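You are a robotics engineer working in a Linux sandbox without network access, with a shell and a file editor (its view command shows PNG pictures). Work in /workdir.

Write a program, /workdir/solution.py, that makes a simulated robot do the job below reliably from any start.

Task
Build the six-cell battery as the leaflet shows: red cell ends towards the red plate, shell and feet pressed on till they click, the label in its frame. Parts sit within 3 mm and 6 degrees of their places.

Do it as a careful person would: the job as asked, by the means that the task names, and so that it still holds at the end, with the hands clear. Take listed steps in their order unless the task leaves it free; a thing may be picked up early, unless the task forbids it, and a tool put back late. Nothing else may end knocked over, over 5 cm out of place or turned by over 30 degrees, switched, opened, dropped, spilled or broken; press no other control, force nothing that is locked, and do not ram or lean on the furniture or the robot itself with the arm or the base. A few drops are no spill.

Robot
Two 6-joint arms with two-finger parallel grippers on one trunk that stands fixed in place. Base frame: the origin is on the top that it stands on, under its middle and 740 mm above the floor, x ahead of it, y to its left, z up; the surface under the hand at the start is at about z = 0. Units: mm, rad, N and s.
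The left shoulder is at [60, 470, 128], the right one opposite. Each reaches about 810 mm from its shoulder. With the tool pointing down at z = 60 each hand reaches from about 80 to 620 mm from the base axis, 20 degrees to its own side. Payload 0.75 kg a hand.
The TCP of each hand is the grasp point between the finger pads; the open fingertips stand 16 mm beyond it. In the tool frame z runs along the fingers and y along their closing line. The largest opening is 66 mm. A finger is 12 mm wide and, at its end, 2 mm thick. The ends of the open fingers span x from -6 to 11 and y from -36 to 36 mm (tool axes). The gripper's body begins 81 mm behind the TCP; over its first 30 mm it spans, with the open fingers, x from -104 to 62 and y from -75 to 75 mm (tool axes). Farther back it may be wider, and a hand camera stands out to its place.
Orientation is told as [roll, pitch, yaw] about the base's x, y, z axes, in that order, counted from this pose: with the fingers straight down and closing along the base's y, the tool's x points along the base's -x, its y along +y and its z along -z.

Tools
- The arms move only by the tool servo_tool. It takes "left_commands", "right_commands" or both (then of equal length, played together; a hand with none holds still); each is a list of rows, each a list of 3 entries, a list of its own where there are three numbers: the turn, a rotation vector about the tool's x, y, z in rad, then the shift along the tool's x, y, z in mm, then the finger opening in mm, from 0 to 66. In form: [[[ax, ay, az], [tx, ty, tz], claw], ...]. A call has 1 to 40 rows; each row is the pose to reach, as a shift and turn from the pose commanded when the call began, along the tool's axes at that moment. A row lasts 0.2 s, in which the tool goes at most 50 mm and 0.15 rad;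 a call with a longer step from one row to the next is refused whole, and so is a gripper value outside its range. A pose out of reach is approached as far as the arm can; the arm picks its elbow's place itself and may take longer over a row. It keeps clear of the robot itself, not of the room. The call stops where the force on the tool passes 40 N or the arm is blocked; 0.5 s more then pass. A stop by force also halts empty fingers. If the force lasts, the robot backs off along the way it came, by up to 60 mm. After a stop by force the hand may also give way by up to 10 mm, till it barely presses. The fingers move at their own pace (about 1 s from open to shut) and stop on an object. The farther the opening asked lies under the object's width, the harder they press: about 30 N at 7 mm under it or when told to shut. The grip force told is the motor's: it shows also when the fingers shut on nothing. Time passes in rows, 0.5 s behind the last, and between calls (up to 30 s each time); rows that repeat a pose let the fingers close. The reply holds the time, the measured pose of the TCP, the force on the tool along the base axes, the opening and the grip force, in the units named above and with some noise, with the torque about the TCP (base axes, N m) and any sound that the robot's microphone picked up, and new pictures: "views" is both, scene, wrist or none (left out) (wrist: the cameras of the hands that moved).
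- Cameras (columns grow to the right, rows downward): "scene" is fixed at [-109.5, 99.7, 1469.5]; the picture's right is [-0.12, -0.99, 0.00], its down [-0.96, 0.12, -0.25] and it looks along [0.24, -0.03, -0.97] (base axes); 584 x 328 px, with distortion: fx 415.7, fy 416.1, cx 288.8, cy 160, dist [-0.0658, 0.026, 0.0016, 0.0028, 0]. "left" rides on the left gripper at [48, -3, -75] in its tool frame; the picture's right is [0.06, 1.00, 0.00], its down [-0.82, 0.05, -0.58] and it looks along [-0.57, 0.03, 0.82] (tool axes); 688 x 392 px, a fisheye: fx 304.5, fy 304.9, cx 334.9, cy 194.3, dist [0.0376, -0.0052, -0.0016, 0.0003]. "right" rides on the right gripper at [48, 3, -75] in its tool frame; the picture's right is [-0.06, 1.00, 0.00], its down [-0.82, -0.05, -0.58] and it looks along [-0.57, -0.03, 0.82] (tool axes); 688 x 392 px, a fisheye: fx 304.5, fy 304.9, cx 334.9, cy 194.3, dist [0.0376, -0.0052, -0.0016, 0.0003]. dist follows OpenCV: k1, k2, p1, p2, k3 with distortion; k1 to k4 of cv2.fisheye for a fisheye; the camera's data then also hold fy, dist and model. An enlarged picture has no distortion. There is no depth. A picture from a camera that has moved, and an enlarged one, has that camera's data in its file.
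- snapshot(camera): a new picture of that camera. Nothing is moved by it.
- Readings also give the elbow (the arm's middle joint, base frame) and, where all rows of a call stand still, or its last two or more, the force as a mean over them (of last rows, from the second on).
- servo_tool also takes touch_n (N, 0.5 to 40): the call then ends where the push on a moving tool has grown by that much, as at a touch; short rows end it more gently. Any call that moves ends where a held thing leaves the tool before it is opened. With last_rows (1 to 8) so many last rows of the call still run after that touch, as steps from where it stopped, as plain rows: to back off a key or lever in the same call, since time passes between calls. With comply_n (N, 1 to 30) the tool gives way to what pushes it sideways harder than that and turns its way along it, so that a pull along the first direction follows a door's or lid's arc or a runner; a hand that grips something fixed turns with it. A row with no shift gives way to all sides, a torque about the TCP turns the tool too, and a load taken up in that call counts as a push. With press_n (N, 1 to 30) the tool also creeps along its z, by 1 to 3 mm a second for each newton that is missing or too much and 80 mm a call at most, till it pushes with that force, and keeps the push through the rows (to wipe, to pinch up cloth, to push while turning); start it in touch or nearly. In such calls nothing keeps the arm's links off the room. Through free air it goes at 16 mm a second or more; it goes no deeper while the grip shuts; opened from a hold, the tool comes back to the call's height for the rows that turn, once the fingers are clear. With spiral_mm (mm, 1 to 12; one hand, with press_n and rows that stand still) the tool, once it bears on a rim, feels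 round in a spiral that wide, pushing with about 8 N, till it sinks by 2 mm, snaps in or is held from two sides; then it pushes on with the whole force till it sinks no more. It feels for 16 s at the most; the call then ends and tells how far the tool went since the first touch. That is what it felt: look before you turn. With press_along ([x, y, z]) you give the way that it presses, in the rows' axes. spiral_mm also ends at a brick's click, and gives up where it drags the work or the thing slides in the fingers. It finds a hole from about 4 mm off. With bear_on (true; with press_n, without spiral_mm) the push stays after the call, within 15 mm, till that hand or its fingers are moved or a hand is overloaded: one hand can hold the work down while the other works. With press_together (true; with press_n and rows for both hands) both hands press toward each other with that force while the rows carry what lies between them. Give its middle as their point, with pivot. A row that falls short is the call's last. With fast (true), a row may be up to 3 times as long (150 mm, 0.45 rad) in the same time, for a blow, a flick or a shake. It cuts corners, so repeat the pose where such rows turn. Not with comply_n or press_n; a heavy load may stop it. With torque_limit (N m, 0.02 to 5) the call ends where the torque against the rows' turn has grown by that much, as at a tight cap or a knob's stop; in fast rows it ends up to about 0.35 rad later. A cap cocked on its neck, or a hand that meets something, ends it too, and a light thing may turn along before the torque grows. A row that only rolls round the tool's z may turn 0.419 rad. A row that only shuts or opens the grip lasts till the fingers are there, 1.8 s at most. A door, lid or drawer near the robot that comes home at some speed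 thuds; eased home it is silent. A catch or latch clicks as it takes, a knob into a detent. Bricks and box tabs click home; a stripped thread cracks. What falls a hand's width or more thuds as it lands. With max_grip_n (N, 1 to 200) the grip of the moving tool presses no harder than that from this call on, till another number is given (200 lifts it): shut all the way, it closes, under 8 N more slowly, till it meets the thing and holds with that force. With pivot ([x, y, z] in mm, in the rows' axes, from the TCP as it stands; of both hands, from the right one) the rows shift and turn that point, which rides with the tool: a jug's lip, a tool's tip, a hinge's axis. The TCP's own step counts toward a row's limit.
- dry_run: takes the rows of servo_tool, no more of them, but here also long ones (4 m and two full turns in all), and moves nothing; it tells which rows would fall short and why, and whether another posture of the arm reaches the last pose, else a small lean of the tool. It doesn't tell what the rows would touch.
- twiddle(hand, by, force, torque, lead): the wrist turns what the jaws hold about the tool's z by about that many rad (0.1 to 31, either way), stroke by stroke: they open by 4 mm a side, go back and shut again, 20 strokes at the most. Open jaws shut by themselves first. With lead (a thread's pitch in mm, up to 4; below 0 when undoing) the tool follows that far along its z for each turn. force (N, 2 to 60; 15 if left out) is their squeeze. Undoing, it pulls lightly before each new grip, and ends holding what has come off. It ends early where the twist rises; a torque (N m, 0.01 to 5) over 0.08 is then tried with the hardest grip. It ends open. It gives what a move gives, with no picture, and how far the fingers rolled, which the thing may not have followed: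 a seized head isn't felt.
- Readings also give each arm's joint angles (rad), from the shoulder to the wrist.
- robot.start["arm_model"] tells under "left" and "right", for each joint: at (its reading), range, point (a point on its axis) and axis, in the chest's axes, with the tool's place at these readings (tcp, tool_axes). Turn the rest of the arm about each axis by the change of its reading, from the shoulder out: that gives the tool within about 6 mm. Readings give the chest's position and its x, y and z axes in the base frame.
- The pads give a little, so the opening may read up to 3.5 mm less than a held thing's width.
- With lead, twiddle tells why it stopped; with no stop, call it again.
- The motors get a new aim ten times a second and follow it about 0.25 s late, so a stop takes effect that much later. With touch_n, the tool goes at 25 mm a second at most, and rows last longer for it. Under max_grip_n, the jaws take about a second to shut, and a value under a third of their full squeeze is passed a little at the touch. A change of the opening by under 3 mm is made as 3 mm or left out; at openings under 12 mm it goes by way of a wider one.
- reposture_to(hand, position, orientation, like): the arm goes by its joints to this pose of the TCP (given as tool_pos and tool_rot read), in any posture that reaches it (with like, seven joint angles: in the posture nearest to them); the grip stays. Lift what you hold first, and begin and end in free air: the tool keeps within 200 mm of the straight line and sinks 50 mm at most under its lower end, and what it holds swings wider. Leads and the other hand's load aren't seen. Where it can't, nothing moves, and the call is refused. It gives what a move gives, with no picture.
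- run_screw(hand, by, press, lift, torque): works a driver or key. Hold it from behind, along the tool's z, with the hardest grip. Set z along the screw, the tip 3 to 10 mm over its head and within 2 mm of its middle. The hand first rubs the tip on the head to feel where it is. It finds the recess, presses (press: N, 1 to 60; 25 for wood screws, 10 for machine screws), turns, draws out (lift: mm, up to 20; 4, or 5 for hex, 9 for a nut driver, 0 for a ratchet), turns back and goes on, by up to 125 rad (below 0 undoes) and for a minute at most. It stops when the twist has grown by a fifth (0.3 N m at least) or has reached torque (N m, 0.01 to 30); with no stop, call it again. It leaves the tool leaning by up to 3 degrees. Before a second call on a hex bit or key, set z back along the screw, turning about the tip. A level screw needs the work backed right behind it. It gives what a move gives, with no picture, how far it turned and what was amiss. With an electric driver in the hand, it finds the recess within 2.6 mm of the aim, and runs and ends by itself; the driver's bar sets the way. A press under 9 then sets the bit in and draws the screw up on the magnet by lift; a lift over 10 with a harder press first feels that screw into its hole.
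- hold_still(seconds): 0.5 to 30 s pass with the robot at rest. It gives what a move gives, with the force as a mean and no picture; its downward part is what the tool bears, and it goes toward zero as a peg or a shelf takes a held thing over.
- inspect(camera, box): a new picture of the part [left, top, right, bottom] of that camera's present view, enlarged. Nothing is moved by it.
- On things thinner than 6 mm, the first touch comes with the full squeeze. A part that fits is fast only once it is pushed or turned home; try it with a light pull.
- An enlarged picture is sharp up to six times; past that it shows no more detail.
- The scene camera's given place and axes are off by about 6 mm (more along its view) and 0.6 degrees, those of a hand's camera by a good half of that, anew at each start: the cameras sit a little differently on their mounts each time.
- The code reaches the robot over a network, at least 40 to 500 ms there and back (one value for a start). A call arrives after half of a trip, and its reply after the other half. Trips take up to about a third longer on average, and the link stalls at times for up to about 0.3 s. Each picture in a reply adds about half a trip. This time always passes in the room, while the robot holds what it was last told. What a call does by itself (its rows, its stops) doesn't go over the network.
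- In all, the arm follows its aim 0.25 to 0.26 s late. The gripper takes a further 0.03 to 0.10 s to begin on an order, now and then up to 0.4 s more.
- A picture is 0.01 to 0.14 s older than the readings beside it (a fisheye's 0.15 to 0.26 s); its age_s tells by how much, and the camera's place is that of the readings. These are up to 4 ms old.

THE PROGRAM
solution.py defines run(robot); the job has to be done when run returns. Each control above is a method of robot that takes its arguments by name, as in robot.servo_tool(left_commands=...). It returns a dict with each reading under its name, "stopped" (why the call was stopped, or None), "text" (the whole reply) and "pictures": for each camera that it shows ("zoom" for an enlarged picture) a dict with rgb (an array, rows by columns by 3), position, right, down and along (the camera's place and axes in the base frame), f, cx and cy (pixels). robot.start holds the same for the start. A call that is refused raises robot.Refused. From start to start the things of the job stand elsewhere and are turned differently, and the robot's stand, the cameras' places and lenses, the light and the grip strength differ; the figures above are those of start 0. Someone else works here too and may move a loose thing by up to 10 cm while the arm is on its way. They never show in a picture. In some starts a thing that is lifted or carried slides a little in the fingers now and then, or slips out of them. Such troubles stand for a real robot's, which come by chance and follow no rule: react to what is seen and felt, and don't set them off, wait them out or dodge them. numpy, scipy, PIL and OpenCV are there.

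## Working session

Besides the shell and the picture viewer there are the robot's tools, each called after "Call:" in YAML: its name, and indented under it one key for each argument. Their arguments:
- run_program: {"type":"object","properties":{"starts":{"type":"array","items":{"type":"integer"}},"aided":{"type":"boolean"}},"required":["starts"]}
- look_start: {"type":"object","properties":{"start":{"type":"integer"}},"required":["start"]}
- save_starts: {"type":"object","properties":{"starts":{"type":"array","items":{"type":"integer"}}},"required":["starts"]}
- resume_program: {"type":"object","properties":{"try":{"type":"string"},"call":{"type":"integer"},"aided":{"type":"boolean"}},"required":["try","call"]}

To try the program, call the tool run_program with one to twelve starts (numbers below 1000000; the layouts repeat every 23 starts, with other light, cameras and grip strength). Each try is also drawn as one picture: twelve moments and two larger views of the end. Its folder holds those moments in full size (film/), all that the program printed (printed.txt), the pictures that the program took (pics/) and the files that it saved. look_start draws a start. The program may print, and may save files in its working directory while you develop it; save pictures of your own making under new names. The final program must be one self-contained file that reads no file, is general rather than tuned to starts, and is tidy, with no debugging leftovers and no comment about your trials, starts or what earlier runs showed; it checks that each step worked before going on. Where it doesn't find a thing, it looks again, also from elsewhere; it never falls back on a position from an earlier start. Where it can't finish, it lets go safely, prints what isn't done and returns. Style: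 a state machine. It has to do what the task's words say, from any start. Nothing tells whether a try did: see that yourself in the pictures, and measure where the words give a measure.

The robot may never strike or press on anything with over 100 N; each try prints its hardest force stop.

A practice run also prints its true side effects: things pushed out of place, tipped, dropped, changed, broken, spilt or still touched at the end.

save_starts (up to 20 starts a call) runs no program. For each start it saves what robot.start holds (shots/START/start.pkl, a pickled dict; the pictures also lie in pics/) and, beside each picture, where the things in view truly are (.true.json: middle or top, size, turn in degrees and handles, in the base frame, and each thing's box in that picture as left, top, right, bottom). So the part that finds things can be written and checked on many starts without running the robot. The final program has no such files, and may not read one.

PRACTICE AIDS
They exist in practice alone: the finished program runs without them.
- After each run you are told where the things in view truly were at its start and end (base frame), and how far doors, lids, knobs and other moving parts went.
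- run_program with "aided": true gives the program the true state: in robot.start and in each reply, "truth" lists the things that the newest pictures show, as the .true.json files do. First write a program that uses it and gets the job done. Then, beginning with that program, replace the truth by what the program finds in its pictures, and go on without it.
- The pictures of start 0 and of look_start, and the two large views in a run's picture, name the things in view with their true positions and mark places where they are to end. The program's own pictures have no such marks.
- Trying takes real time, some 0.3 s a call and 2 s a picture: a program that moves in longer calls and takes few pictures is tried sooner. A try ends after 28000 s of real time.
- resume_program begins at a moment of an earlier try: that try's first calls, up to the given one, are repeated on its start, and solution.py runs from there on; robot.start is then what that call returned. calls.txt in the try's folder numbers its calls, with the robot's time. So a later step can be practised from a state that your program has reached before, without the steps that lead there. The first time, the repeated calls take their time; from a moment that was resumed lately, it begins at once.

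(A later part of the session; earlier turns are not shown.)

```bash
cd /workdir; cat dev/src/60_job.py
```

```text
# --------------------------------------------------------------------------- the job

# Views of the jig, for the right arm: distance, yaw, pitch, roll, and how far towards the arm's own side.
HIGH_VIEWS = ((260, 0, 0.3, -0.2, 40), (200, 0, 0, 0.1, 0), (190, 0.9, 0.2, 0, 30), (250, 1.57, -0.1, 0, 30),
              (200, 1.57, 0.3, 0, 30), (300, 0.6, 0, 0.3, 0), (190, -0.7, 0.1, 0.3, 30), (240, -1.2, 0.35, 0, 60))
LOW_VIEWS = ((140, -1.57, 0, 0, 0), (140, -1.57, 0, 0, 60), (135, 0, 0, 0, 30), (140, 1.57, 0, 0, -30),
             (140, 1.57, 0, 0, 40), (135, 2.9, 0, 0, 30))
# Places of the left hand, and its pitch, from which it sees its half of the bench.
SURVEY = (((330, 470, 270), 0.3), ((410, 380, 290), -0.05), ((380, 150, 270), -0.1), ((260, 170, 260), 0.3),
          ((160, 190, 270), 0.45))
KINDS = (BLACK_PLATE, RED_PLATE, BOARD, CONNECTOR, CELL, SHELL, FOOT)
PATIENCE = 60  # states without a part fitted, after which the job is given up


class Job:
    """The state machine. Each state is a method that returns the next state; one that goes wrong is followed by recover."""

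    def __init__(self, robot):
        self.robot, self.bench = robot, Bench()
        self.arms = [Worker(robot, side, self.bench) for side in ('left', 'right')]
        self.arms[0].fellow, self.arms[1].fellow = self.arms[::-1]
        self.calibration = Calibration(self.arms)
        self.seat, self.part, self.arm, self.grasp, self.goal, self.laying = None, None, None, None, None, None
        self.doubted, self.missing, self.dropped, self.failed, self.effort = [], None, False, None, 0

    def run(self, state):
        while state != self.finish and self.effort < PATIENCE:
            self.effort += 1
            following = self.attempt(state)
            if following is None and state != self.recover:
                self.failed, self.effort = state.__name__, self.effort + 1
            state = following or self.recover
        self.finish()

    def attempt(self, step):
        """The result of a step, or None if it went wrong."""
        try:
            return step()
        except (Trouble, self.robot.Refused, np.linalg.LinAlgError) as trouble:
            print('Trouble:', trouble)

    def use(self, arm):
        arm.fellow.park()
        self.arm = arm
        return arm

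    def use_nearest(self):
        return self.use(min(self.arms, key=lambda arm: np.linalg.norm(arm.chain.shoulder - self.goal[:3, 3])))

    def use_to_press(self, spot, yaws=ACROSS + ALONG):
        return self.use(self.arm if self.arm.pressing(spot, yaws)[0] < np.inf else self.arm.fellow)

    # ---- getting to know the place

    def view_jig(self, arm, views, lowest):
        for distance, yaw, pitch, roll, aside in views:
            for extra in (0, 30, 60, 90):
                point = self.calibration.jig[:3, 3] + (0, arm.sign * (aside + extra), FLOOR)
                tool = sighting(point, distance, -arm.sign * yaw, pitch, -arm.sign * roll)
                if tool[2, 3] > lowest and arm.can_go(tool):
                    arm.travel(tool)
                    self.calibration.add(arm.look())
                    break

    def find_jig(self):
        """Each arm finds the jig's marks, views them from all round, and then looks at its own fingers."""
        for arm in self.arms[::-1]:
            self.use(arm)
            for x, y in ((280, 120), (280, 20), (280, 220), (360, 100), (220, 100)):
                arm.travel(tool_pose((x, arm.sign * y, 190), 0, 0.2))
                if self.calibration.add(arm.look()):
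                    break
            else:
                raise Trouble('the jig is not found')
            self.view_jig(arm, HIGH_VIEWS, 100)
            arm.travel(tool_pose((250, arm.sign * 280, 150), 0, 0.3))
            for opening in (22, 66):
                arm.grip(opening)
                self.robot.hold_still(seconds=0.5)
                self.calibration.add_fingers(arm.zoom((215, 75, 455, 235)))
        self.calibration.solve()
        self.bench.jig = self.calibration.jig
        return self.survey

    def survey(self):
        """Looks over the whole bench, and notes the parts; if the leaflet or the dispenser is missing, from more places."""
        views = []
        for back, turn in ((0, 0.0), (30, 0.5), (30, -0.5)):
            for arm in self.arms:
                self.use(arm)
                for (x, y, z), pitch in SURVEY[::-1]:
                    tool = tool_pose((x - back, arm.sign * y, z), turn, pitch)
                    if not turn or arm.can_go(tool):
                        arm.travel(tool)
                        views.append(arm.look())
                        self.bench.note_bare(views[-1])
            self.bench.find_edges()
            self.bench.find_leaflet(views)
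            self.note_label(views)
            if {'leaflet', 'dispenser'} <= set(self.bench.fixtures):
                break
        for kind in KINDS:
            for view in views:
                self.note_all(view, kind)
        return self.refine

    def note_label(self, views):
        """Notes the label, and the dispenser under it."""
        fits = [fit for view in views
                for fit in find(view, LABEL, lambda place: self.bench.top.clearance(place) < 0, DISPENSER_TOP)]
        best = max(fits, key=lambda fit: fit.score, default=None)
        if best is not None and best.score > LABEL.sure:
            self.bench.note(LABEL, best)
            self.bench.note_dispenser(best.pose)

    def doubts(self, kind, place):
        """How often a part of that kind was sought there in vain."""
        return sum(other is kind and np.linalg.norm(where - place) < 15 for other, where in self.doubted)

    def note_all(self, view, kind, in_jig=False):
        """Notes the loose parts of a kind that a picture shows on the bench, or else on the jig and in its open seats."""
        def wanted(place):
            return self.bench.may_lie(place) and self.bench.in_jig(place) == in_jig and not self.bench.is_fitted(kind, place)
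        fits = find(view, kind, wanted, 22.0 if in_jig else 3.0)
        if in_jig:
            fits += [Fit(kind.shape, [view], self.bench.goal(seat), spread_of(kind, 2.0)).run()
                     for seat in self.bench.open_seats(kind)]
        for fit in fits:
            place = fit.pose[:3, 3]
            if wanted(place) and fit.score > kind.sure + (0.1 * self.doubts(kind, place) or (0.0 if in_jig else -0.15)):
                self.bench.note(kind, fit)

    def refine(self):
        """Views the marks from the height at which the hands will work."""
        for arm in self.arms[::-1]:
            self.view_jig(self.use(arm), LOW_VIEWS, 50)
        self.calibration.solve()
        self.bench.jig = self.calibration.jig
        return self.choose

    # ---- what to do next

    def choose(self):
        """The next seat of the leaflet, and for it a part that lies on the jig, else the one farthest to the same side."""
        self.seat = next((seat for seat in self.bench.seats if seat.part is None), None)
        if self.seat is None:
            return self.finish
        seats = self.bench.open_seats(self.seat.kind)
        parts = sorted(self.bench.loose(self.seat.kind), key=lambda part: -part.score)[:len(seats)]
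        if not parts or self.missing is not None:
            return self.search
        parts = [part for part in parts if part.score > part.kind.sure] or parts[:1]
        parts = [part for part in parts if self.bench.in_jig(part.place)] or parts
        side = np.sign(self.seat.pose[0, 3] - np.mean([seat.pose[0, 3] for seat in seats]))
        if self.part not in parts:
            self.part = max(parts, key=lambda part: -side * part.place[1])
        return self.take_label if self.part.kind is LABEL else self.fetch

    def look_over(self, place, kind):
        arm, spot = self.use(self.arms[int(place[1] < 0)]), place[None] * (1, 1, 0)
        for turns in ((0, 0.5, -0.5, 1.0, -1.0), (1.3, -1.3, 2.0, -2.0)):
            if arm.face(spot, 300, 0, turns, slant=0.15):
                view = arm.zoom_on(spot, 125)
                if kind is LABEL:
                    self.note_label([view])
                else:
                    self.note_all(view, kind)
                if kind is not LABEL and self.dropped:
                    self.note_all(view, kind, in_jig=True)

    def search(self):
        """Looks for a missing part: where it was last, beside its fellows, and then all over the bench."""
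        kind = self.seat.kind
        places = [] if self.missing is None else [self.missing]
        places += [part.place for part in self.bench.parts if kind in PLATES and part.kind in PLATES and part.seat is None]
        places += [np.array([x, y, 0.0]) for y in (300, 500, 100, -100, -300, -500) for x in (390, 170)]
        self.missing = None
        for place in places:
            self.look_over(place, kind)
            if any(part.score > kind.sure for part in self.bench.loose(kind)):
                return self.choose
        if self.bench.loose(kind):
            return self.choose
        self.doubted = []
        raise Trouble('no %s is found' % kind.name)

    # ---- moving one part

    def plan(self, planner, arms):
        plan = planner.best(self.part.pose, arms)
        if plan is NO_PLAN:
            self.doubt()
            raise Trouble('the %s is out of reach' % self.part.kind.name)
        self.grasp = self.part.pose @ plan.turn @ plan.hold
        return plan

    def doubt(self):
        self.bench.forget([self.part])
        self.doubted.append((self.part.kind, self.part.place))
        self.dropped |= self.bench.in_jig(self.part.place)
        if self.part.score > self.part.kind.sure:
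            self.missing = self.part.place

    def fetch(self):
        """Measures the part from two sides, takes it and lifts it."""
        part, kind = self.part, self.part.kind
        plan = self.plan(Planner(self.bench, self.arms, part, self.seat), self.arms)
        arm = self.use(plan.arm)
        views = [arm.side_view(kind, part.pose, self.grasp, self.doubts(kind, part.place) + len(part.failures))]
        fit = locate(views[0], kind, part.pose)
        if fit.score < kind.sure or self.bench.is_fitted(kind, fit.pose[:3, 3]):
            self.doubt()
            return self.choose
        part.pose, part.score = fit.pose, fit.score
        self.bench.forget([other for other in self.bench.overlapping(kind, part.pose) if other is not part])
        plan = self.plan(Planner(self.bench, self.arms, part, self.seat), [arm])
        hover = shifted(self.grasp, UP * HOVER)
        arm.open_for(hover)
        arm.travel(hover)
        views.append(arm.picture_of(kind, part.pose))
        fit = Fit(kind.shape, views, part.pose, spread_of(kind, 1.5)).run()
        if min(rating(kind.shape, view, fit.pose) for view in views) < kind.sure - 0.22:
            raise Trouble('the %s is not where it was' % kind.name)
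        part.pose, self.goal = fit.pose, self.bench.seated(self.seat, fit.pose)
        if self.goal is not None and kind not in (SHELL, FOOT):
            return self.accept if self.seat.pressed else self.press if kind is CELL else self.feel
        self.goal = plan.goal
        arm.take(part, part.pose @ plan.turn, plan.hold)
        arm.rise(HOVER + 6)
        return self.hand_over if part.toppled else self.relay if plan.goal is None else self.insert

    def relay(self):
        """Stands the part on a bare spot from where it can be taken to its seat."""
        frame = Planner(self.bench, self.arms, self.part, self.seat).resting_place(self.arm, inverse(self.arm.in_hand))
        if frame is None:
            raise Trouble('there is no room to put the %s down' % self.part.kind.name)
        self.arm.set_down(frame)
        return self.choose

    def hand_over(self):
        """Passes a toppled part to the other hand, which takes it by its faces."""
        giver, taker, part, kind = self.arm, self.arm.fellow, self.part, self.part.kind
        giver.travel(giver.tool_for(self.goal))
        giver.measure_load()
        frame = giver.pose @ giver.in_hand
        along = -np.sign(inverse(giver.in_hand)[0, 3]) * handing_place(kind)
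        hold = min((holding(along, kind.tips, yaw) for yaw in (0, np.pi)), key=lambda hold: taker.cost(frame @ hold, 20, []))
        taker.grip(40)
        taker.move(frame @ hold @ pose((0, 0, -90)))
        taker.move(frame @ hold @ pose((0, 0, -HOVER)), 12.0)
        views = [taker.picture_of(kind, frame), giver.picture_of(kind, frame)]
        part.pose = Fit(kind.shape, views, frame, spread_of(kind, 1.5)).run().pose
        taker.take(part, part.pose, hold)
        giver.let_go(14.0)
        giver.back_off(70)
        self.use(taker)
        planner = Planner(self.bench, self.arms, part, self.seat)
        cost, self.goal = planner.putting(taker, hold)
        return self.insert if cost < planner.least + RELAY else self.relay

    def insert(self):
        """Brings the held part over its seat, lowers it in and lets go."""
        arm, kind = self.arm, self.part.kind
        arm.sounds, arm.fellow.sounds, self.seat.pressed = '', '', False
        arm.travel(shifted(arm.tool_for(self.goal), UP * (kind.entry + 8)))
        (arm.tuck_in if kind is CELL else arm.slot_in)(self.goal)
        arm.let_go(4.0 if kind is CELL else 6.0)
        arm.rise(HOVER)
        return self.check

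    def check(self):
        """Looks from two sides whether the part lies in its seat; if it lies askew, it is taken anew."""
        arm, part, kind = self.arm, self.part, self.part.kind
        arm.open_for(arm.pose)
        views = [arm.picture_of(kind, self.goal), arm.side_view(kind, self.goal, arm.pose)]
        fit = Fit(kind.shape, views, self.goal, spread_of(kind, 2.0)).run()
        part.pose, error = fit.pose, inverse(self.goal) @ fit.pose
        if fit.score < kind.sure - 0.15 or (kind is CELL and fit.colours < 0.7):
            if kind in PLATES + (BOARD, CONNECTOR):
                return self.feel
            self.doubt()
            raise Trouble('the %s is not seen in its seat' % kind.name)
        tilt = abs(error[2, 0]) * kind.half[0]
        if np.abs(error[:2, 3]).max() > 2.6 or error[2, 3] + tilt > kind.release + kind.play + 3:
            raise Trouble('the %s lies askew' % kind.name)
        return self.click if kind in (SHELL, FOOT) else self.press

    def feel(self):
        """Feels for the top of a part that is hard to see in its seat."""
        kind = self.part.kind
        spot = self.goal @ pose(UP * (kind.half[2] - 4.5))
        self.use_to_press(spot).grip(0)
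        if self.arm.press(spot, 0) < 2:
            self.doubt()
            raise Trouble('the %s is not in its seat' % kind.name)
        return self.press

    def press(self):
        """Presses the part down: a cell with a finger on either side of its crest, the tight connector also on its ends."""
        kind = self.part.kind
        opening, lower, yaws = (12, 2.0, ALONG) if kind is CELL else (0, 0.0, ACROSS + ALONG)
        top = self.goal @ pose(UP * (kind.half[2] - lower))
        self.use_to_press(top, yaws).grip(opening)
        heights = [self.arm.press(top, kind.force, lambda height: height < 0.7, yaws)]
        if kind is CONNECTOR:
            heights = [self.arm.press(top @ pose((along, 0, -1)), 20.0) - 1 for along in (-12, 12)]
        self.seat.pressed = True
        if max(heights) > 2.0:
            raise Trouble('the %s does not go home' % kind.name)
        return self.accept

    def click(self):
        """Presses the shell or a foot on until it is heard to click."""
        kind = self.part.kind
        for along in (0, -65, 65) if kind is SHELL else (0, 0):
            if not self.has_clicked():
                self.use_nearest().grip(0)
                self.arm.press(self.goal @ pose((along, 0, kind.half[2] - 1)), kind.force, lambda height: self.has_clicked())
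        if not self.has_clicked():
            raise Trouble('the %s does not click' % kind.name)
        return self.accept

    def has_clicked(self):
        return any('snap' in arm.sounds for arm in self.arms)

    def accept(self):
        self.part.seat, self.seat.part, self.part.pose = self.seat, self.part, self.goal
        self.dropped, self.effort = False, 0
        return self.choose

    # ---- the label

    def take_label(self):
        """Pinches the label's overhanging end and peels the label off the dispenser."""
        part = self.part
        plan = label_plan(self.bench, self.arms, part, self.seat)
        if plan is NO_PLAN:
            raise Trouble('the label is out of reach')
        arm, self.grasp, self.goal = self.use(plan.arm), part.pose @ bent(TAKING) @ plan.hold, plan.goal
        if not arm.face(part.place[None], 170, 0, (0, 0.5, -0.5, 1.0, -1.0)):
            raise Trouble('the dispenser is out of sight')
        fit = locate(arm.picture_of(LABEL, part.pose, 25.0), LABEL, part.pose)
        if fit.score < LABEL.sure:
            self.doubt()
            return self.choose
        self.bench.note_dispenser(fit.pose)
        arm.grip(32)
        arm.travel(fit.pose @ bent(TAKING) @ plan.hold @ pose((0, 0, -35)))
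        fit = Fit(LABEL.shape, [arm.picture_of(LABEL, fit.pose)], fit.pose, (2, 2, 2, 0.01, 0.01, 0.02)).run()
        if fit.score < LABEL.sure:
            raise Trouble('the label is not where it was')
        part.pose, tool = fit.pose, fit.pose @ bent(TAKING) @ plan.hold
        arm.settle(tool @ pose((0, 0, -20)), across=1.0, height=1.0, turn=0.02)
        arm.move(tool, 4.0)
        arm.settle(tool, across=0.8, height=0.8, turn=0.015, tries=4)
        arm.grip(0)
        for shift in PEEL:
            arm.move(shifted(tool, part.pose[:3, :3] @ shift), 4.0, free=False)
        if rating(LABEL.shape, arm.picture_of(LABEL, part.pose), part.pose) > LABEL.sure:
            raise Trouble('the label has stayed on the dispenser')
        arm.held, arm.in_hand = part, inverse(plan.hold)
        del self.bench.fixtures['overhang']
        return self.bring_label

    def bring_label(self):
        """Hangs the label over its frame, and checks how it is held."""
        self.laying = Laying(self.arm, self.goal)
        self.laying.approach()
        for height in (15, 8):
            self.arm.move(self.laying.tool(0, UP * height), 8.0)
            if not self.laying.measure_hold():
                self.arm.held = None
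                self.doubt()
                raise Trouble('the label is not in the hand')
        return self.lay_label

    def lay_label(self):
        """Lays the label from its free end on; if it lies off its place, it is peeled up and laid again."""
        for allowed in (1.3, 1.5, 1.8, 2.1, 2.4):
            self.laying.line_up()
            if self.laying.roll_down() < allowed:
                self.laying.release()
                return self.smooth_label
            self.laying.go_through((0.9, 0.6, 0.3, 0))
        raise Trouble('the label does not lie in its frame')

    def smooth_label(self):
        """Checks that the label lies in its frame, and presses it on from end to end."""
        self.laying.watch()
        views = [self.laying.framed_picture()]
        fit = Fit(flap_shape(2), views, self.laying.goal @ FREE_END, (2.5, 2.5, 0.3, 0.003, 0.003, 0.04)).run()
        error = inverse(self.laying.goal) @ fit.pose @ inverse(FREE_END)
        if fit.score < LABEL.sure - 0.1:
            self.laying.arm.held = self.part
            self.laying.arm.grip(0)
            raise Trouble('the label has not stayed on the shell')
        if np.linalg.norm(error[:2, 3]) > 3 or abs(yaw_of(error)) > 0.1:
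            print('The label sticks beside its place')
            return self.finish
        arm = self.use_nearest()
        arm.grip(0)
        for along in (34, 11, -11, -34):
            arm.press(self.goal @ pose((along, 0, -1)), 8.0)
        return self.accept

    # ---- mishaps, and the end

    def recover(self):
        """Gets the hands clear after a mishap and decides how to go on."""
        for arm in self.arms:
            if arm.held is not None and arm.held.kind is not LABEL and not arm.grips(arm.held.kind, inverse(arm.in_hand)):
                self.bench.forget([arm.held])
                arm.held, self.missing, self.dropped = None, arm.pose[:3, 3], True
        for arm in sorted(self.arms, key=lambda arm: arm.held is not None):
            self.attempt(arm.get_clear)
        if self.seat is None:
            return getattr(self, self.failed)
        if self.failed in ('fetch', 'take_label') and self.grasp is not None:
            self.part.failures.append((self.arm, self.grasp))
        if self.failed == 'insert' and self.missing is None:
            self.missing, self.dropped = self.goal[:3, 3], True
        self.arm = next((arm for arm in self.arms if arm.held is not None), self.arm)
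        if self.arm.held is None:
            return self.smooth_label if self.failed in ('lay_label', 'smooth_label') else self.choose
        if self.part.kind is LABEL:
            return self.bring_label
        return self.hand_over if abs(self.arm.in_hand[2, 2]) < 0.5 else self.relay

    def finish(self):
        """Puts down what is still held, takes the hands clear and tells what is left undone."""
        for arm in self.arms:
            if arm.held is not None and arm.held.kind is not LABEL:
                self.arm = arm
                self.attempt(self.relay)
            if arm.held is not None:
                self.attempt(arm.unload)
        for arm in self.arms:
            self.attempt(arm.get_clear)
            self.attempt(arm.park)
        undone = [seat for seat in self.bench.seats if seat.part is None]
        for seat in undone:
            print('Not done: the %s of step %d' % (seat.kind.name, seat.step))
        if not undone:
            print('The battery is built')


def run(robot):
    job = Job(robot)
    job.run(job.find_jig)
```

```bash
cd /workdir; cat dev/src/40_bench.py dev/src/45_plans.py
```

```text
# --------------------------------------------------------------------------- what stands on the bench

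DISPENSER_TOP = 75.0
SHELL_TOP = 31.0


class Part:
    def __init__(self, kind, frame, score):
        self.kind, self.pose, self.score, self.seat = kind, frame, score, None
        self.failures = []  # the arms that have failed to take it, each with its tool's pose

    @property
    def place(self):
        return self.pose[:3, 3]

    @property
    def toppled(self):
        return abs(self.pose[2, 2]) < 0.55

    def box(self):
        return Box(self.pose, self.kind.half, 1.0)

    def wariness(self, arm, tool):
        """The cost of taking it in a way that is like one that has failed."""
        return sum(4 + 10 * ramp(0.3 - angle_between(tool, tried), 0.3) for other, tried in self.failures if other is arm)


class Seat:
    """A part's place in the battery, in the jig's frame."""

    def __init__(self, step, kind, x, y, z, yaw=0.0):
        self.step, self.kind, self.pose = step, kind, flat_pose(x, y, z, yaw)
        self.part, self.pressed = None, False


def leaflet_seats():
    """The seats in the leaflet's order."""
    plates = zip((BLACK_PLATE, WHITE_PLATE, WHITE_PLATE, RED_PLATE), (-105, -35, 35, 105))
    return ([Seat(2, kind, x, -4.0, 19, np.pi / 2) for kind, x in plates]
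            + [Seat(3, BOARD, -30, 22.25, 19), Seat(3, CONNECTOR, 70, 22.25, 19)]
            + [Seat(4, CELL, bay, lane, 19) for bay in BAYS[::-1] for lane in LANES[::-1]]
            + [Seat(5, SHELL, 0, 0.45, SHELL_TOP - 7.5)]
            + [Seat(6, FOOT, x, 0.45, SHELL_TOP + 4) for x in (-90, 90)]
            + [Seat(7, LABEL, 0, 0.45, SHELL_TOP)])


class Box:
    """Something to keep away from by a margin."""

    def __init__(self, frame, half, margin):
        self.place, self.inverse, self.half, self.margin = frame[:3, 3], inverse(frame), np.array(half, float), margin

    def clearance(self, points):
        outside = np.abs(apply(self.inverse, points)) - self.half
        return np.linalg.norm(np.maximum(outside, 0), axis=-1) + np.minimum(outside.max(-1), 0) - self.margin


FINGER_SKIN = np.array([(x, y, TIP[2] - up) for up in (0, 3, 6, 10, 15, 22, 30, 38, 45, 52, 60, 75)
                        for x in np.linspace(-2 - 0.36 * up, 8 + 0.19 * up, 4) for y in (0.1 * up, 1.5 + 0.46 * up)])
HAND_SKIN = np.vstack([grid((-40, -6, 28), np.linspace(-78, 78, 9), (-75, -105)), grid((38, 62), (-22, 0, 22), (-72, -100)),
                       grid((-120, -90, -60), (-25, 0, 25), (-94, -145)), grid((-35, 35), (-35, 35), (-160, -200, -235))])


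def hand_points(tool, width):
    """Points on the skin of the hand; those of the fingers come first."""
    finger = FINGER_SKIN + (0, width / 2, 0)
    return apply(tool, np.vstack([finger, finger * (1, -1, 1), HAND_SKIN]))


def hand_boxes(tool):
    """The fingers, the rail, the cameras and the wrist of a hand."""
    return [Box(tool @ pose(middle), half, 5) for middle, half in (((0, 0, -30), (20, 30, 46)), ((-6, 0, -90), (34, 78, 15)),
                                                                   ((-29, 0, -110), (91, 25, 38)), ((0, 0, -190), (35, 35, 45)))]


class Bench:
    """The parts, the seats and all that the hands must keep clear of."""

    CELLS = grid(np.arange(-100, 760, 5), np.arange(-700, 700, 5), (0,)).reshape(172, 280, 3)

    def __init__(self):
        self.jig, self.parts, self.seats = None, [], leaflet_seats()
        self.walls, self.snags = [], []
        self.bare, self.top = np.zeros(self.CELLS.shape[:2], np.float32), None
        self.fixtures = {'trunk': Box(pose(), (0, 0, 600), 42), 'flange': Box(pose(), (48, 48, 16), 3)}

    def note_arm(self, arm):
        foot = pose(arm.chain.shoulder * (1, 1, 0))
        self.fixtures[arm.side + ' plate'] = Box(foot, (92, 92, 20), 5)
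        self.fixtures[arm.side + ' base'] = Box(foot, (0, 0, 135), 118)

    def goal(self, seat):
        return self.jig @ seat.pose

    def seated(self, seat, frame):
        """The pose of its seat, if a part at that pose lies in it or only waits to be pressed; else None."""
        kind = seat.kind
        ends = grid((-kind.half[0], kind.half[0]), (0,), (0,) if kind is CELL else (0, kind.half[2]))
        for goal in (self.goal(seat) @ spin for spin in kind.spins):
            miss = apply(frame, ends) - apply(goal, ends)
            if np.abs(miss[:, :2]).max() < 2.8 and miss[:, 2].max() < 2.8 + (0 if seat.pressed else kind.release + kind.play):
                return goal
        return None

    def loose(self, kind):
        return [part for part in self.parts if part.kind is kind and part.seat is None]

    def open_seats(self, kind):
        return [seat for seat in self.seats if seat.kind is kind and seat.part is None]

    def is_fitted(self, kind, place):
        return any(part.seat and part.kind is kind and np.linalg.norm((part.place - place)[:2]) < 9 for part in self.parts)

    def in_jig(self, place):
        return (np.abs(apply(inverse(self.jig), place)[:2]) < (128, 45)).all()

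    def may_lie(self, place):
        """Whether a part could lie loose there."""
        return self.top.clearance(place) < 0 and all(box.clearance(place) + box.margin > 3 for box in self.fixtures.values())

    def boxes(self, ignore=(), jig=True):
        boxes = list(self.fixtures.values()) + self.walls + self.snags + [part.box() for part in self.parts if part not in ignore]
        if jig and self.jig is not None:
            boxes += [Box(self.jig, (112, 29, 22), 1), Box(self.jig, (126, 43, 14), 1)]
        return boxes

    def clearance(self, tool, width, boxes, load=None):
        """The least room that the hand, and the points of its load, have at that pose."""
        points = hand_points(tool, width)
        room = min(points[:, 2].min() + 2, points[2 * len(FINGER_SKIN):, 2].min() - 12)
        points = points if load is None else np.vstack([points, apply(tool, load)])
        near = [box for box in boxes if box.clearance(tool[:3, 3]) < 260]
        return min([room] + [box.clearance(points).min() for box in near])

    def fixture_room(self, tool, width):
        points = hand_points(tool, width)
        return min(box.clearance(points).min() for box in self.fixtures.values())

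    def hidden(self, points, eye):
        """How many of these points the fixtures hide from the eye."""
        sights = np.linspace(points, eye, 40)[2:]
        return np.any([box.clearance(sights) + box.margin < 0 for box in self.fixtures.values()], (0, 1)).sum()

    def note_bare(self, view):
        """Marks where the picture shows the bare bench."""
        blue = view.sample('blue', view.project(self.CELLS), 0) * view.sees(self.CELLS)
        self.bare = np.maximum(self.bare, blue * (np.linalg.norm(self.CELLS - view.pose[:3, 3], axis=2) < 1.8 * view.height))

    def is_bare(self, points):
        return lookup(self.bare, ((points - self.CELLS[0, 0]) / 5)[..., 1::-1]) > 0.5

    def find_edges(self):
        """The bench's top is the box round the largest bare patch; the room's walls are behind it and on its right."""
        mask = cv2.morphologyEx((self.bare > 0.5).astype(np.uint8), cv2.MORPH_OPEN, disc(3))
        labels = cv2.connectedComponents(mask)[1]
        if not labels.any():
            raise Trouble('the bench is not seen')
        points = self.CELLS[labels == 1 + np.bincount(labels.ravel())[1:].argmax()]
        self.top = Box(pose((points.max(0) + points.min(0)) / 2), np.ptp(points, axis=0) / 2 + 100 * UP, 0)
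        self.walls = [Box(pose((points[:, 0].max() + 110, 0, 0)), (100, 900, 900), 0),
                      Box(pose((0, points[:, 1].min() - 150, 0)), (900, 100, 900), 0)]

    def find_leaflet(self, views):
        """The leaflet hides a long strip of the bench, with bare bench before it and at its ends."""
        hidden = grid((10, 50, 90), np.linspace(-200, 200, 21), (0,))
        bare = np.vstack([grid((-12,), np.linspace(-200, 200, 21), (0,)), grid((10, 30, 50, 70, 90), (-225, 225), (0,))])
        frames = np.array([flat_pose(x, y, 0, yaw) for x, y, yaw in
                           grid(range(350, 650, 10), range(-460, 470, 10), (-0.2, 0, 0.2))])
        share = [self.is_bare(carried(frames, points)).mean(1) for points in (bare, hidden)]
        guess = frames[np.argmax(share[0] - 2 * share[1])]
        fit = Fit(leaflet_shape, views, guess, (6, 10, 2, 0.003, 0.03, 0.04)).run(600)
        if fit.lines > 0.3:
            self.fixtures['leaflet'] = Box(fit.pose @ LEAFLET_SHEET @ pose((5, 0, 0)), (5, 210, 149), 8)
            self.fixtures['stand'] = Box(fit.pose @ pose((100, 0, 0)), (95, 210, 16), 3)

    def note_dispenser(self, label):
        level = flat_pose(*label[:2, 3], 0, yaw_of(label))
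        self.fixtures['dispenser'] = Box(level @ pose((36, 0, 0)), (54, 58, DISPENSER_TOP), 4)
        self.fixtures['peel bar'] = Box(level @ pose((-18, 0, 0)), (5, 50, DISPENSER_TOP), 1.5)
        self.fixtures['overhang'] = Box(level @ pose((-30, 0, 0)), (15, 19, DISPENSER_TOP + 1), 6)

    def note_snags(self, places):
        """Places where something unseen held up the fingertips."""
        self.snags += [Box(pose(place), (0, 0, 0), 3) for place in places]

    def overlapping(self, kind, frame):
        """The loose parts that lie where a part of that kind would at that pose."""
        box = Box(frame, kind.half, 3)
        return [part for part in self.parts if part.seat is None and (part.kind is LABEL) == (kind is LABEL)
                and (min(part.box().clearance(frame[:3, 3]) - 2, box.clearance(part.place)) < 0
                     or part.kind is kind and np.linalg.norm((part.place - frame[:3, 3])[:2]) < 13)]

    def note(self, kind, fit):
        """Takes in a sighting: a new part, or a better pose for a known one."""
        others = self.overlapping(kind, fit.pose)
        if not any(part.score >= fit.score + 0.25 * (part.kind is not kind) for part in others):
            self.forget([part for part in others if fit.score > part.score + 0.25 * (part.kind is not kind)])
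            self.parts.append(Part(kind, fit.pose, fit.score))

    def forget(self, parts):
        self.parts = [part for part in self.parts if part not in parts]
# --------------------------------------------------------------------------- choosing an arm and a hold

LEANS = (0.0, 0.15, -0.15, 0.3, -0.3, 0.42, -0.42, 0.55, -0.55)
RELAY = 9.0  # the cost of standing a part on the bench and taking it anew

# A plan: the arm; the turn from the part's pose to its pose in the shut fingers, and the tool's pose in that;
# and the pose to bring it to, or None if it has to go by way of the bench.
Plan = namedtuple('Plan', 'cost arm turn hold goal')
NO_PLAN = Plan(np.inf, None, None, None, None)


def holding(along, tips, yaw=0.0, lean=0.0):
    """The tool's pose in the frame of a part that it holds from above."""
    return tool_pose((along, 0, tips + 4 * abs(np.sin(lean))), yaw, lean) @ pose(-TIP)


def thickness(kind, hold):
    return 2 * kind.half[np.abs(hold[:3, 1]).argmax()]


def handing_place(kind):
    """How far from a part's middle each of two hands holds it."""
    return min(kind.half[0] - 9, 14)


def holds(part):
    """The ways to take a part, each with its cost and whether it also serves to put the part in."""
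    kind = part.kind
    if part.toppled:
        upright = pose(axes=rotation((np.sign(part.pose[2, 1]) * -np.pi / 2, 0, 0)))
        return [(upright @ holding(way * handing_place(kind), 1.0 - kind.half[1], yaw, lean), 10 * abs(lean), True)
                for way in (1, -1) for yaw in (0, np.pi) for lean in LEANS[:7]]
    ways = [(holding(along, kind.tips, yaw, lean), abs(along) / 7 + 10 * abs(lean), abs(lean) < 0.5)
            for along in kind.shifts for yaw in ((0, np.pi) if kind is CELL else (0,)) for lean in LEANS]
    if kind is CELL:
        ways += [(pose(axes=rotation((roll, 0, 0))) @ hold, cost + 2.5, serves)
                 for hold, cost, serves in ways for roll in (0.2, -0.2)]
    if kind in PLATES + (CONNECTOR,):
        ways += [(holding(0, -2.0, np.pi / 2, lean), 3 + 10 * abs(lean), False) for lean in LEANS]
    if kind is CONNECTOR:
        ways += [(holding(0, 3.5, np.pi / 2, lean), 6 + 35 * abs(lean), True) for lean in LEANS[:5]]
    return ways


def turns(part):
    """The turns by which the fingers may come at a part, each with its cost; a roll tips any but a cell a little."""
    kind = part.kind
    rolls = {CELL: ((0.2, 1.6), (0.4, 3.2), (0.55, 20)), SHELL: ((0.06, 6), (0.14, 30)), FOOT: ()}
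    rolls = rolls.get(kind, ((0.13, 30),) if part.toppled else ((0.13, 6), (0.26, 30), (0.4, 50)))
    rolls = [(0, 0)] + [(way * roll, cost) for roll, cost in rolls for way in (1, -1)]
    return [(spin @ pose(axes=rotation((roll, 0, 0))), cost) for roll, cost in rolls
            for spin in kind.spins[:1 if part.toppled else None]]


def meetings(arm, hold):
    """The pose in which an arm holds out a toppled part, its top turned to the other arm."""
    frames = [pose((290, 0, 130), rotation((arm.sign * np.pi / 4, 0, 0)) @ rotation((0, 0, yaw))) for yaw in (0, np.pi)]
    return [frame for frame in frames if (frame @ hold)[2, 2] < 0]


def cheapest(options):
    return min(options, key=lambda option: option[0], default=(np.inf, None))


class Planner:
    """Plans for bringing a part to a seat."""

    def __init__(self, bench, arms, part, seat):
        self.bench, self.arms, self.part, self.seat = bench, arms, part, seat
        harmless = [other for other in bench.parts if other.kind is CELL or not other.seat]
        self.round_seat = bench.boxes([part] + harmless, jig=False)
        ways = [(arm, hold, cost, *(self.putting(arm, hold) if serves else (np.inf, None)))
                for arm in arms for hold, cost, serves in holds(part)]
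        self.least = min(cost + put for _, _, cost, put, _ in ways)
        if self.least == np.inf:
            raise Trouble('the seat of the %s is out of reach' % part.kind.name)
        self.options = [Plan(cost + put - self.least, arm, None, hold, goal) if part.toppled or put < self.least + RELAY
                        else Plan(cost + RELAY, arm, None, hold, None) for arm, hold, cost, put, goal in ways]

    def putting(self, arm, hold):
        """The cost of putting the part in with that hold, and its pose then."""
        kind = self.part.kind
        goals = meetings(arm, hold) if self.part.toppled else [self.bench.goal(self.seat) @ spin for spin in kind.spins]
        return cheapest((arm.cost(goal @ pose(kind.release * UP) @ hold, thickness(kind, hold) + 5, self.round_seat), goal)
                        for goal in goals)

    def best(self, frame, arms):
        """The cheapest plan if the part lies at that pose."""
        boxes, best = self.bench.boxes([self.part]), NO_PLAN
        for option in sorted(self.options, key=lambda option: option.cost):
            for turn, cost in turns(self.part) if option.arm in arms else ():
                if option.cost + cost < best.cost:
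                    tool = frame @ turn @ option.hold
                    cost += self.part.wariness(option.arm, tool)
                    cost += option.arm.cost(tool, thickness(self.part.kind, option.hold) + 8, boxes)
                    best = cheapest([best, option._replace(cost=option.cost + cost, turn=turn)])
        return best

    def resting_place(self, arm, hold):
        """A bare spot on which that arm can stand the part, and from which it gets to its seat most easily."""
        half, bench = self.part.kind.half, self.bench
        boxes, side = bench.boxes([self.part]), np.sign(bench.goal(self.seat)[1, 3])
        ground = grid(np.linspace(-1, 1, 9) * (half[0] + 10), np.linspace(-1, 1, 5) * (half[1] + 14), (-half[2],))
        frames = np.array([flat_pose(x, y, half[2], yaw) for x, y, yaw in
                           grid(range(110, 450, 15), range(-300, 310, 15), np.arange(8) * np.pi / 4)])
        wrists = carried(frames @ hold, -WRIST_TO_TCP * UP[None])[:, 0]
        frames = frames[np.linalg.norm(wrists - arm.chain.shoulder, axis=1) < REACH - 14]
        frames = frames[bench.is_bare(carried(frames, ground)).all(1)]
        room = np.min([box.clearance(carried(frames, ground + 10 * UP)).min(1) for box in boxes], 0)
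        order = np.argsort(np.abs(frames[:, 1, 3] - side * 25) / 15 - np.minimum(room, 25) / 6)
        best = (np.inf, None)
        for rank, frame in enumerate(frames[order][room[order] > 0][:500]):
            tool, opening = frame @ hold, thickness(self.part.kind, hold) + 14
            cost = arm.cost(tool, opening, boxes) + max(15 - bench.fixture_room(tool, opening), 0) / 4
            if cost < best[0]:
                cost += self.best(frame, self.arms).cost
            if cost < best[0] and arm.route(shifted(tool, UP * HOVER)) is not None:
                best = (cost, frame)
            if best[0] < 2 + rank / 40:
                break
        return best[1]
```

```bash
cd /workdir; cat dev/src/50_skills.py
```

```text
# --------------------------------------------------------------------------- what an arm can do

HOVER = 24.0
FOREARM = 42.0
HEIGHTS = (72, 100, 135, 180, 240)  # at which the hand travels
SIDES = (0.8, -0.8, 0.45, -0.45, 1.4, -1.4, 0)  # turns of the hand for a view from the side
ALONG, ACROSS = (0, np.pi), (np.pi / 2, -np.pi / 2)


def squared(frame, hold):
    """A held part's pose in the tool's frame as the pads leave it: midway between them and parallel to them."""
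    across = frame[:3, :3] @ hold[:3, 1]
    return pose(frame[:3, 3] * (1, 0, 1), rotation(np.cross(across, (0, 1, 0))) @ frame[:3, :3])


def sighting(point, distance, yaw, pitch=0.0, roll=0.0, slant=0.36):
    """The tool's pose from which its camera sees that point at that distance; at the usual slant, between the fingers."""
    return tool_pose(point, yaw, pitch, roll) @ pose(-np.array([48, 0, -75]) - distance * unit((-slant, 0, 0.93)))


class Worker(Arm):
    """An arm that knows the bench: it keeps clear of things, looks at parts, takes them and sets them down."""

    def __init__(self, robot, side, bench):
        super().__init__(robot, side)
        self.bench, self.parking = bench, tool_pose((280, self.sign * 400, 230))
        self.fellow = None
        bench.note_arm(self)

    # ---- getting about

    def load(self):
        if self.held is not None:
            return apply(self.in_hand, grid(np.linspace(-1, 1, 9), (-1, 1), (-1, 1)) * self.held.kind.half)

    def forearm_room(self, joints):
        forearm = np.linspace(*self.chain.links(joints)[1][[2, 4]], 9)
        return min(box.clearance(forearm).min() for box in self.bench.walls + [self.bench.fixtures['trunk']]) - FOREARM

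    def room(self, path, width=0.0):
        """The least room that the arm and its load have in these postures."""
        boxes, width = self.bench.boxes([self.held]) + hand_boxes(self.fellow.pose), max(self.width, self.claw, width)
        return min(min(self.bench.clearance(self.chain.forward(joints), width, boxes, self.load()), self.forearm_room(joints))
                   for joints in path)

    def can_go(self, tool):
        """Whether the hand can get to that pose and open wide there."""
        joints = self.chain.posture(tool)
        return joints is not None and self.room([joints], 66) > 10 and self.route(tool) is not None

    def open_for(self, tool):
        """Opens the fingers as wide as there is room for at that pose."""
        self.grip(next((width for width in range(66, 20, -6) if self.bench.fixture_room(tool, width) > 0), 20))

    def raised(self, tool, height):
        return self.chain.drawn_in(shifted(tool, UP * max(height - tool[2, 3], 0)))

    def routes(self, target):
        """Ways up, across and down to target, the lowest and shortest first, as their room to spare and their joint angles."""
        for height in np.unique(np.maximum(HEIGHTS, min(self.pose[2, 3], target[2, 3]))):
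            first, last = self.raised(self.pose, height), self.raised(target, height)
            hubs = [pose((270, self.sign * aside, height), end[:3, :3]) for aside in (200, 20) for end in (first, last)]
            for stops, arc in [([last], False), ([last], True)] + [([hub, last], False) for hub in hubs]:
                try:
                    rise, across = self.line(first, 12.0), []
                    for stop in stops:
                        across += self.line(stop, start=(rise + across)[-1], arc=arc)
                    fall = self.line(target, 12.0, across[-1])
                except Trouble:
                    continue
                path = rise + rise[-1:] * (len(rise) > 1) + across + across[-1:] * (len(fall) > 1) + fall
                yield self.room(rise[-1:] + across), path

    def route(self, target):
        """The first roomy way to target, else the roomiest; or None. Out of a tight spot, it may be as tight as that."""
        aloft = self.chain.posture(self.raised(self.pose, HEIGHTS[-1]), 0.0)
        best = (min(max(self.room([joints]) for joints in (self.joints, aloft) if joints is not None) - 1, -2.0), None)
        for route in self.routes(target):
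            best = max(best, route, key=lambda option: option[0])
            if best[0] > 9:
                break
        return best[1]

    def travel(self, target):
        path = self.route(target)
        if path is None:
            raise Trouble('the %s arm has no clear way' % self.side)
        self.follow(path)

    def rise(self, height):
        self.move(self.raised(self.pose, self.pose[2, 3] + height), 5.0, free=False)

    def back_off(self, distance, step=10.0):
        self.move(self.pose @ pose((0, 0, -distance)), step, free=False)

    def get_clear(self):
        """Draws the hand out of its work: an empty one opens a little and goes back, if there is room; else it goes up."""
        low, beside = self.pose[2, 3] < HEIGHTS[1], np.linalg.norm((self.pose - self.fellow.pose)[:3, 3]) < 100
        if self.held is None and (low or beside):
            self.grip(self.width + 8)
            distance = 70 if beside else 30
            back = self.chain.posture(self.pose @ pose((0, 0, -distance)), 0.0)
            if back is not None and self.room([back]) > min(self.room([self.joints]), 3) - 1:
                return self.back_off(distance, 5.0)
        if low:
            self.rise(30)

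    def park(self):
        if np.linalg.norm((self.pose - self.parking)[:3, 3]) > 30:
            self.travel(self.parking)

    def cost(self, tool, opening, boxes):
        """How awkward it is to come down to that pose and work there."""
        joints = self.chain.posture(tool)
        if joints is None or self.chain.posture(shifted(tool, UP * 32), 0.3) is None or self.forearm_room(joints) < 3:
            return np.inf
        room, stretch = self.bench.clearance(tool, opening, boxes), np.linalg.norm(self.chain.wrist(tool)) - REACH
        return max(3 - room, 0) + 2 * max(-room, 0) + 0.2 * abs(joints[5]) + max(stretch + 35, 0) / 8

    # ---- looking

    def picture_of(self, kind, frame, margin=10.0):
        return self.zoom_on(kind.corners(frame), margin)

    def face(self, points, distance, yaw, turns, pitch=0.0, slant=0.36):
        """Goes to look at some points, turned from yaw by the first of these angles that serves; tells whether one did."""
        tools = [sighting(points.mean(0), distance + extra, yaw + turn, pitch + lean, slant=slant)
                 for extra, lean in ((0, 0.0), (0, 0.25), (0, -0.25), (45, 0.0), (45, 0.3), (45, -0.3)) for turn in turns]
        for tool in sorted(tools, key=lambda tool: self.bench.hidden(points, (tool @ self.mount)[:3, 3])):
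            if self.can_go(tool):
                self.travel(tool)
                self.grip(66)
                return True
        return False

    def side_view(self, kind, frame, tool, attempt=0):
        """A picture of a part from beside the pose in which the tool is to work on it; each attempt prefers another side."""
        line = apply(frame, grid((-1, 0, 1), (0,), (0,)) * kind.half)
        if not self.face(line, max(110 + kind.half[0], 140), yaw_of(tool @ pose(axes=DOWN)), np.roll(SIDES, -attempt)):
            self.travel(self.raised(tool, 110))
            self.grip(66)
        return self.picture_of(kind, frame, 25.0)

    def measure_load(self):
        """Finds how the part lies in the fingers, and checks that the hand has room to make up for that."""
        kind, frame = self.held.kind, self.pose @ self.in_hand
        view = self.picture_of(kind, frame).in_hand()
        turn = 1.5 / max(kind.half[0], 20)
        fit, slid = (Fit(kind.shape, [view], self.in_hand, spread, np.eye(3)).run() for spread in
                     ((2, 0.25, 1.2, 0.003, turn, 0.004), (4, 0.25, 3, 0.003, 2.5 * turn, 0.004)))
        fit = slid if slid.score > fit.score + 0.05 and slid.lines > fit.lines - 0.03 else fit
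        if fit.score < kind.sure - 0.25:
            raise Trouble('the %s is not seen in the hand' % kind.name)
        self.in_hand = fit.pose
        joints = self.chain.posture(self.tool_for(frame), 0.0)
        if joints is None or min(self.forearm_room(joints), self.bench.fixture_room(self.tool_for(frame), self.width)) < -10:
            raise Trouble('the %s has slid too far in the fingers' % kind.name)

    # ---- handling

    def grips(self, kind, hold):
        return thickness(kind, hold) - kind.squash < self.width < thickness(kind, hold) + 2

    def take(self, part, frame, hold):
        """Comes down from just above a part and closes on it; if it gets no proper hold, once more a little lower."""
        kind, tool = part.kind, frame @ hold
        opening = max(thickness(kind, hold) + 9, 14)
        self.grip(opening)
        self.settle(tool @ pose((0, 0, -16)), across=1.0, height=2.5, turn=0.02)
        self.move(tool @ pose((0, 0, -3)), 4.0)
        for deeper in (0.0, 2.0):
            self.settle(tool @ pose((0, 0, deeper)), across=0.8, height=0.7, turn=0.015, tries=4)
            if np.linalg.norm((self.pose - tool)[:3, 3]) > 3.5:
                self.bench.note_snags(apply(self.pose, TIP + grid((0,), (-opening / 2, opening / 2), (0,))))
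                raise Trouble('the fingers do not get round the %s' % kind.name)
            in_hand = squared(inverse(self.pose) @ frame, hold)
            self.grip(0, kind.squeeze)
            if self.grips(kind, hold):
                self.held, self.in_hand, self.bench.snags = part, in_hand, []
                return
            missed = self.width < thickness(kind, hold) / 3
            self.grip(opening)
            if missed:
                break
        raise Trouble('the fingers missed the %s' % kind.name)

    def tool_for(self, frame):
        return frame @ inverse(self.in_hand)

    def let_go(self, by):
        self.held.pose, self.held = self.pose @ self.in_hand, None
        self.grip(max(self.width + by, 13))

    def set_down(self, frame):
        """Stands the held part on the bench."""
        self.travel(shifted(self.tool_for(frame), UP * HOVER))
        self.measure_load()
        tool = self.tool_for(frame)
        self.settle(shifted(tool, UP * 8), across=1.5, height=2.0)
        self.descend(shifted(tool, UP * -0.8), 2.0)
        self.let_go(14.0)
        self.rise(HOVER)

    def unload(self):
        """Lowers what is held till it bears on something, and lets go."""
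        self.descend(shifted(self.pose, UP * (TIP[2] + 3 - self.pose[2, 3])))
        self.let_go(14.0)
        self.back_off(HOVER)

    def slot_in(self, goal):
        """Lowers the held part into its seat, trying a little to each side until it goes in."""
        kind = self.held.kind
        for offset in ((0, 0), (0, 0), (0, 0.9), (0, -0.9), (1.2, 0), (-1.2, 0)):
            self.measure_load()
            tool = self.tool_for(goal @ pose((*offset, 0)))
            self.settle(shifted(tool, UP * kind.entry))
            if self.descend(shifted(tool, UP * kind.release)) < kind.play:
                return
            self.move(shifted(tool, UP * (kind.entry + 3)), 3.0, free=False)
        raise Trouble('the %s does not go into its seat' % kind.name)

    def tuck_in(self, goal):
        """Lowers a cell with one end first, slides that end against its plate and lets the other end down."""
        def tool(way, along, height, tilt):
            return self.tool_for(goal @ pose((way * along, 0, height), rotation((0, way * tilt, 0))))
        first = min((1, -1), key=lambda way: np.linalg.norm(self.chain.wrist(tool(way, 0, 20, 0.13))))
        for way, shove in ((first, 2.0), (first, 3.5), (-first, 2.5)):
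            self.measure_load()
            self.settle(tool(way, -1.5, CELL.entry, 0.13), across=0.7)
            if self.descend(tool(way, -1.5, 15.5, 0.13)) < CELL.play:
                self.move(tool(way, shove, 15.5, 0.13), 1.2, free=False)
                self.move(tool(way, shove - 0.8, 11.5, 0.0), 1.2, free=False)
                last = tool(way, shove - 1.4, CELL.release, 0.0)
                if self.descend(last) < CELL.play:
                    if self.above(last) < -1.5:  # any deeper, a finger may wedge between the cell and the board
                        self.move(last, 1.6, free=False)
                    return
            self.move(tool(way, 0, CELL.entry + 3, 0.0), 3.0, free=False)
        raise Trouble('the cell does not go between its plates')

    def pressing(self, spot, yaws):
        """The best pose in which to press on a spot, after its cost."""
        boxes = list(self.bench.fixtures.values()) + hand_boxes(self.fellow.pose)
        tools = [spot @ holding(0, -3 * abs(lean), yaw, lean) for lean in LEANS[:7] for yaw in yaws]
        return cheapest((self.cost(tool, 0, boxes) + rank / 2, tool) for rank, tool in enumerate(tools))

    def bear_on(self, spot, force, done=lambda height: False, yaws=ACROSS + ALONG):
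        """Presses on a spot with the fingertips, ever harder, until done(height over it); gives that height."""
        cost, tool = self.pressing(spot, yaws)
        if cost == np.inf:
            raise Trouble('the %s arm cannot press there' % self.side)
        self.travel(shifted(tool, UP * 12))
        self.settle(shifted(tool, UP * 10), across=0.8, height=2.0, turn=0.02)
        height, aim = self.descend(tool), tool
        try:
            for push in np.arange(8, force + 1, 4):
                if done(height) or self.force[2] > 37:
                    break
                self.push(aim, push)
                drift, height = (self.pose - tool)[:3, 3] * (1, 1, 0), self.above(tool)
                aim = shifted(aim, -0.6 * drift.clip(-1.5, 1.5))
        except Trouble as stop:
            print('The press ended early:', stop)
        return height

    def press(self, *how):
        height = self.bear_on(*how)
        try:
            self.rise(14)
        except Trouble:  # a cell between the fingertips counts as held, and leaving it ends the move
            self.rise(14)
        return height
```

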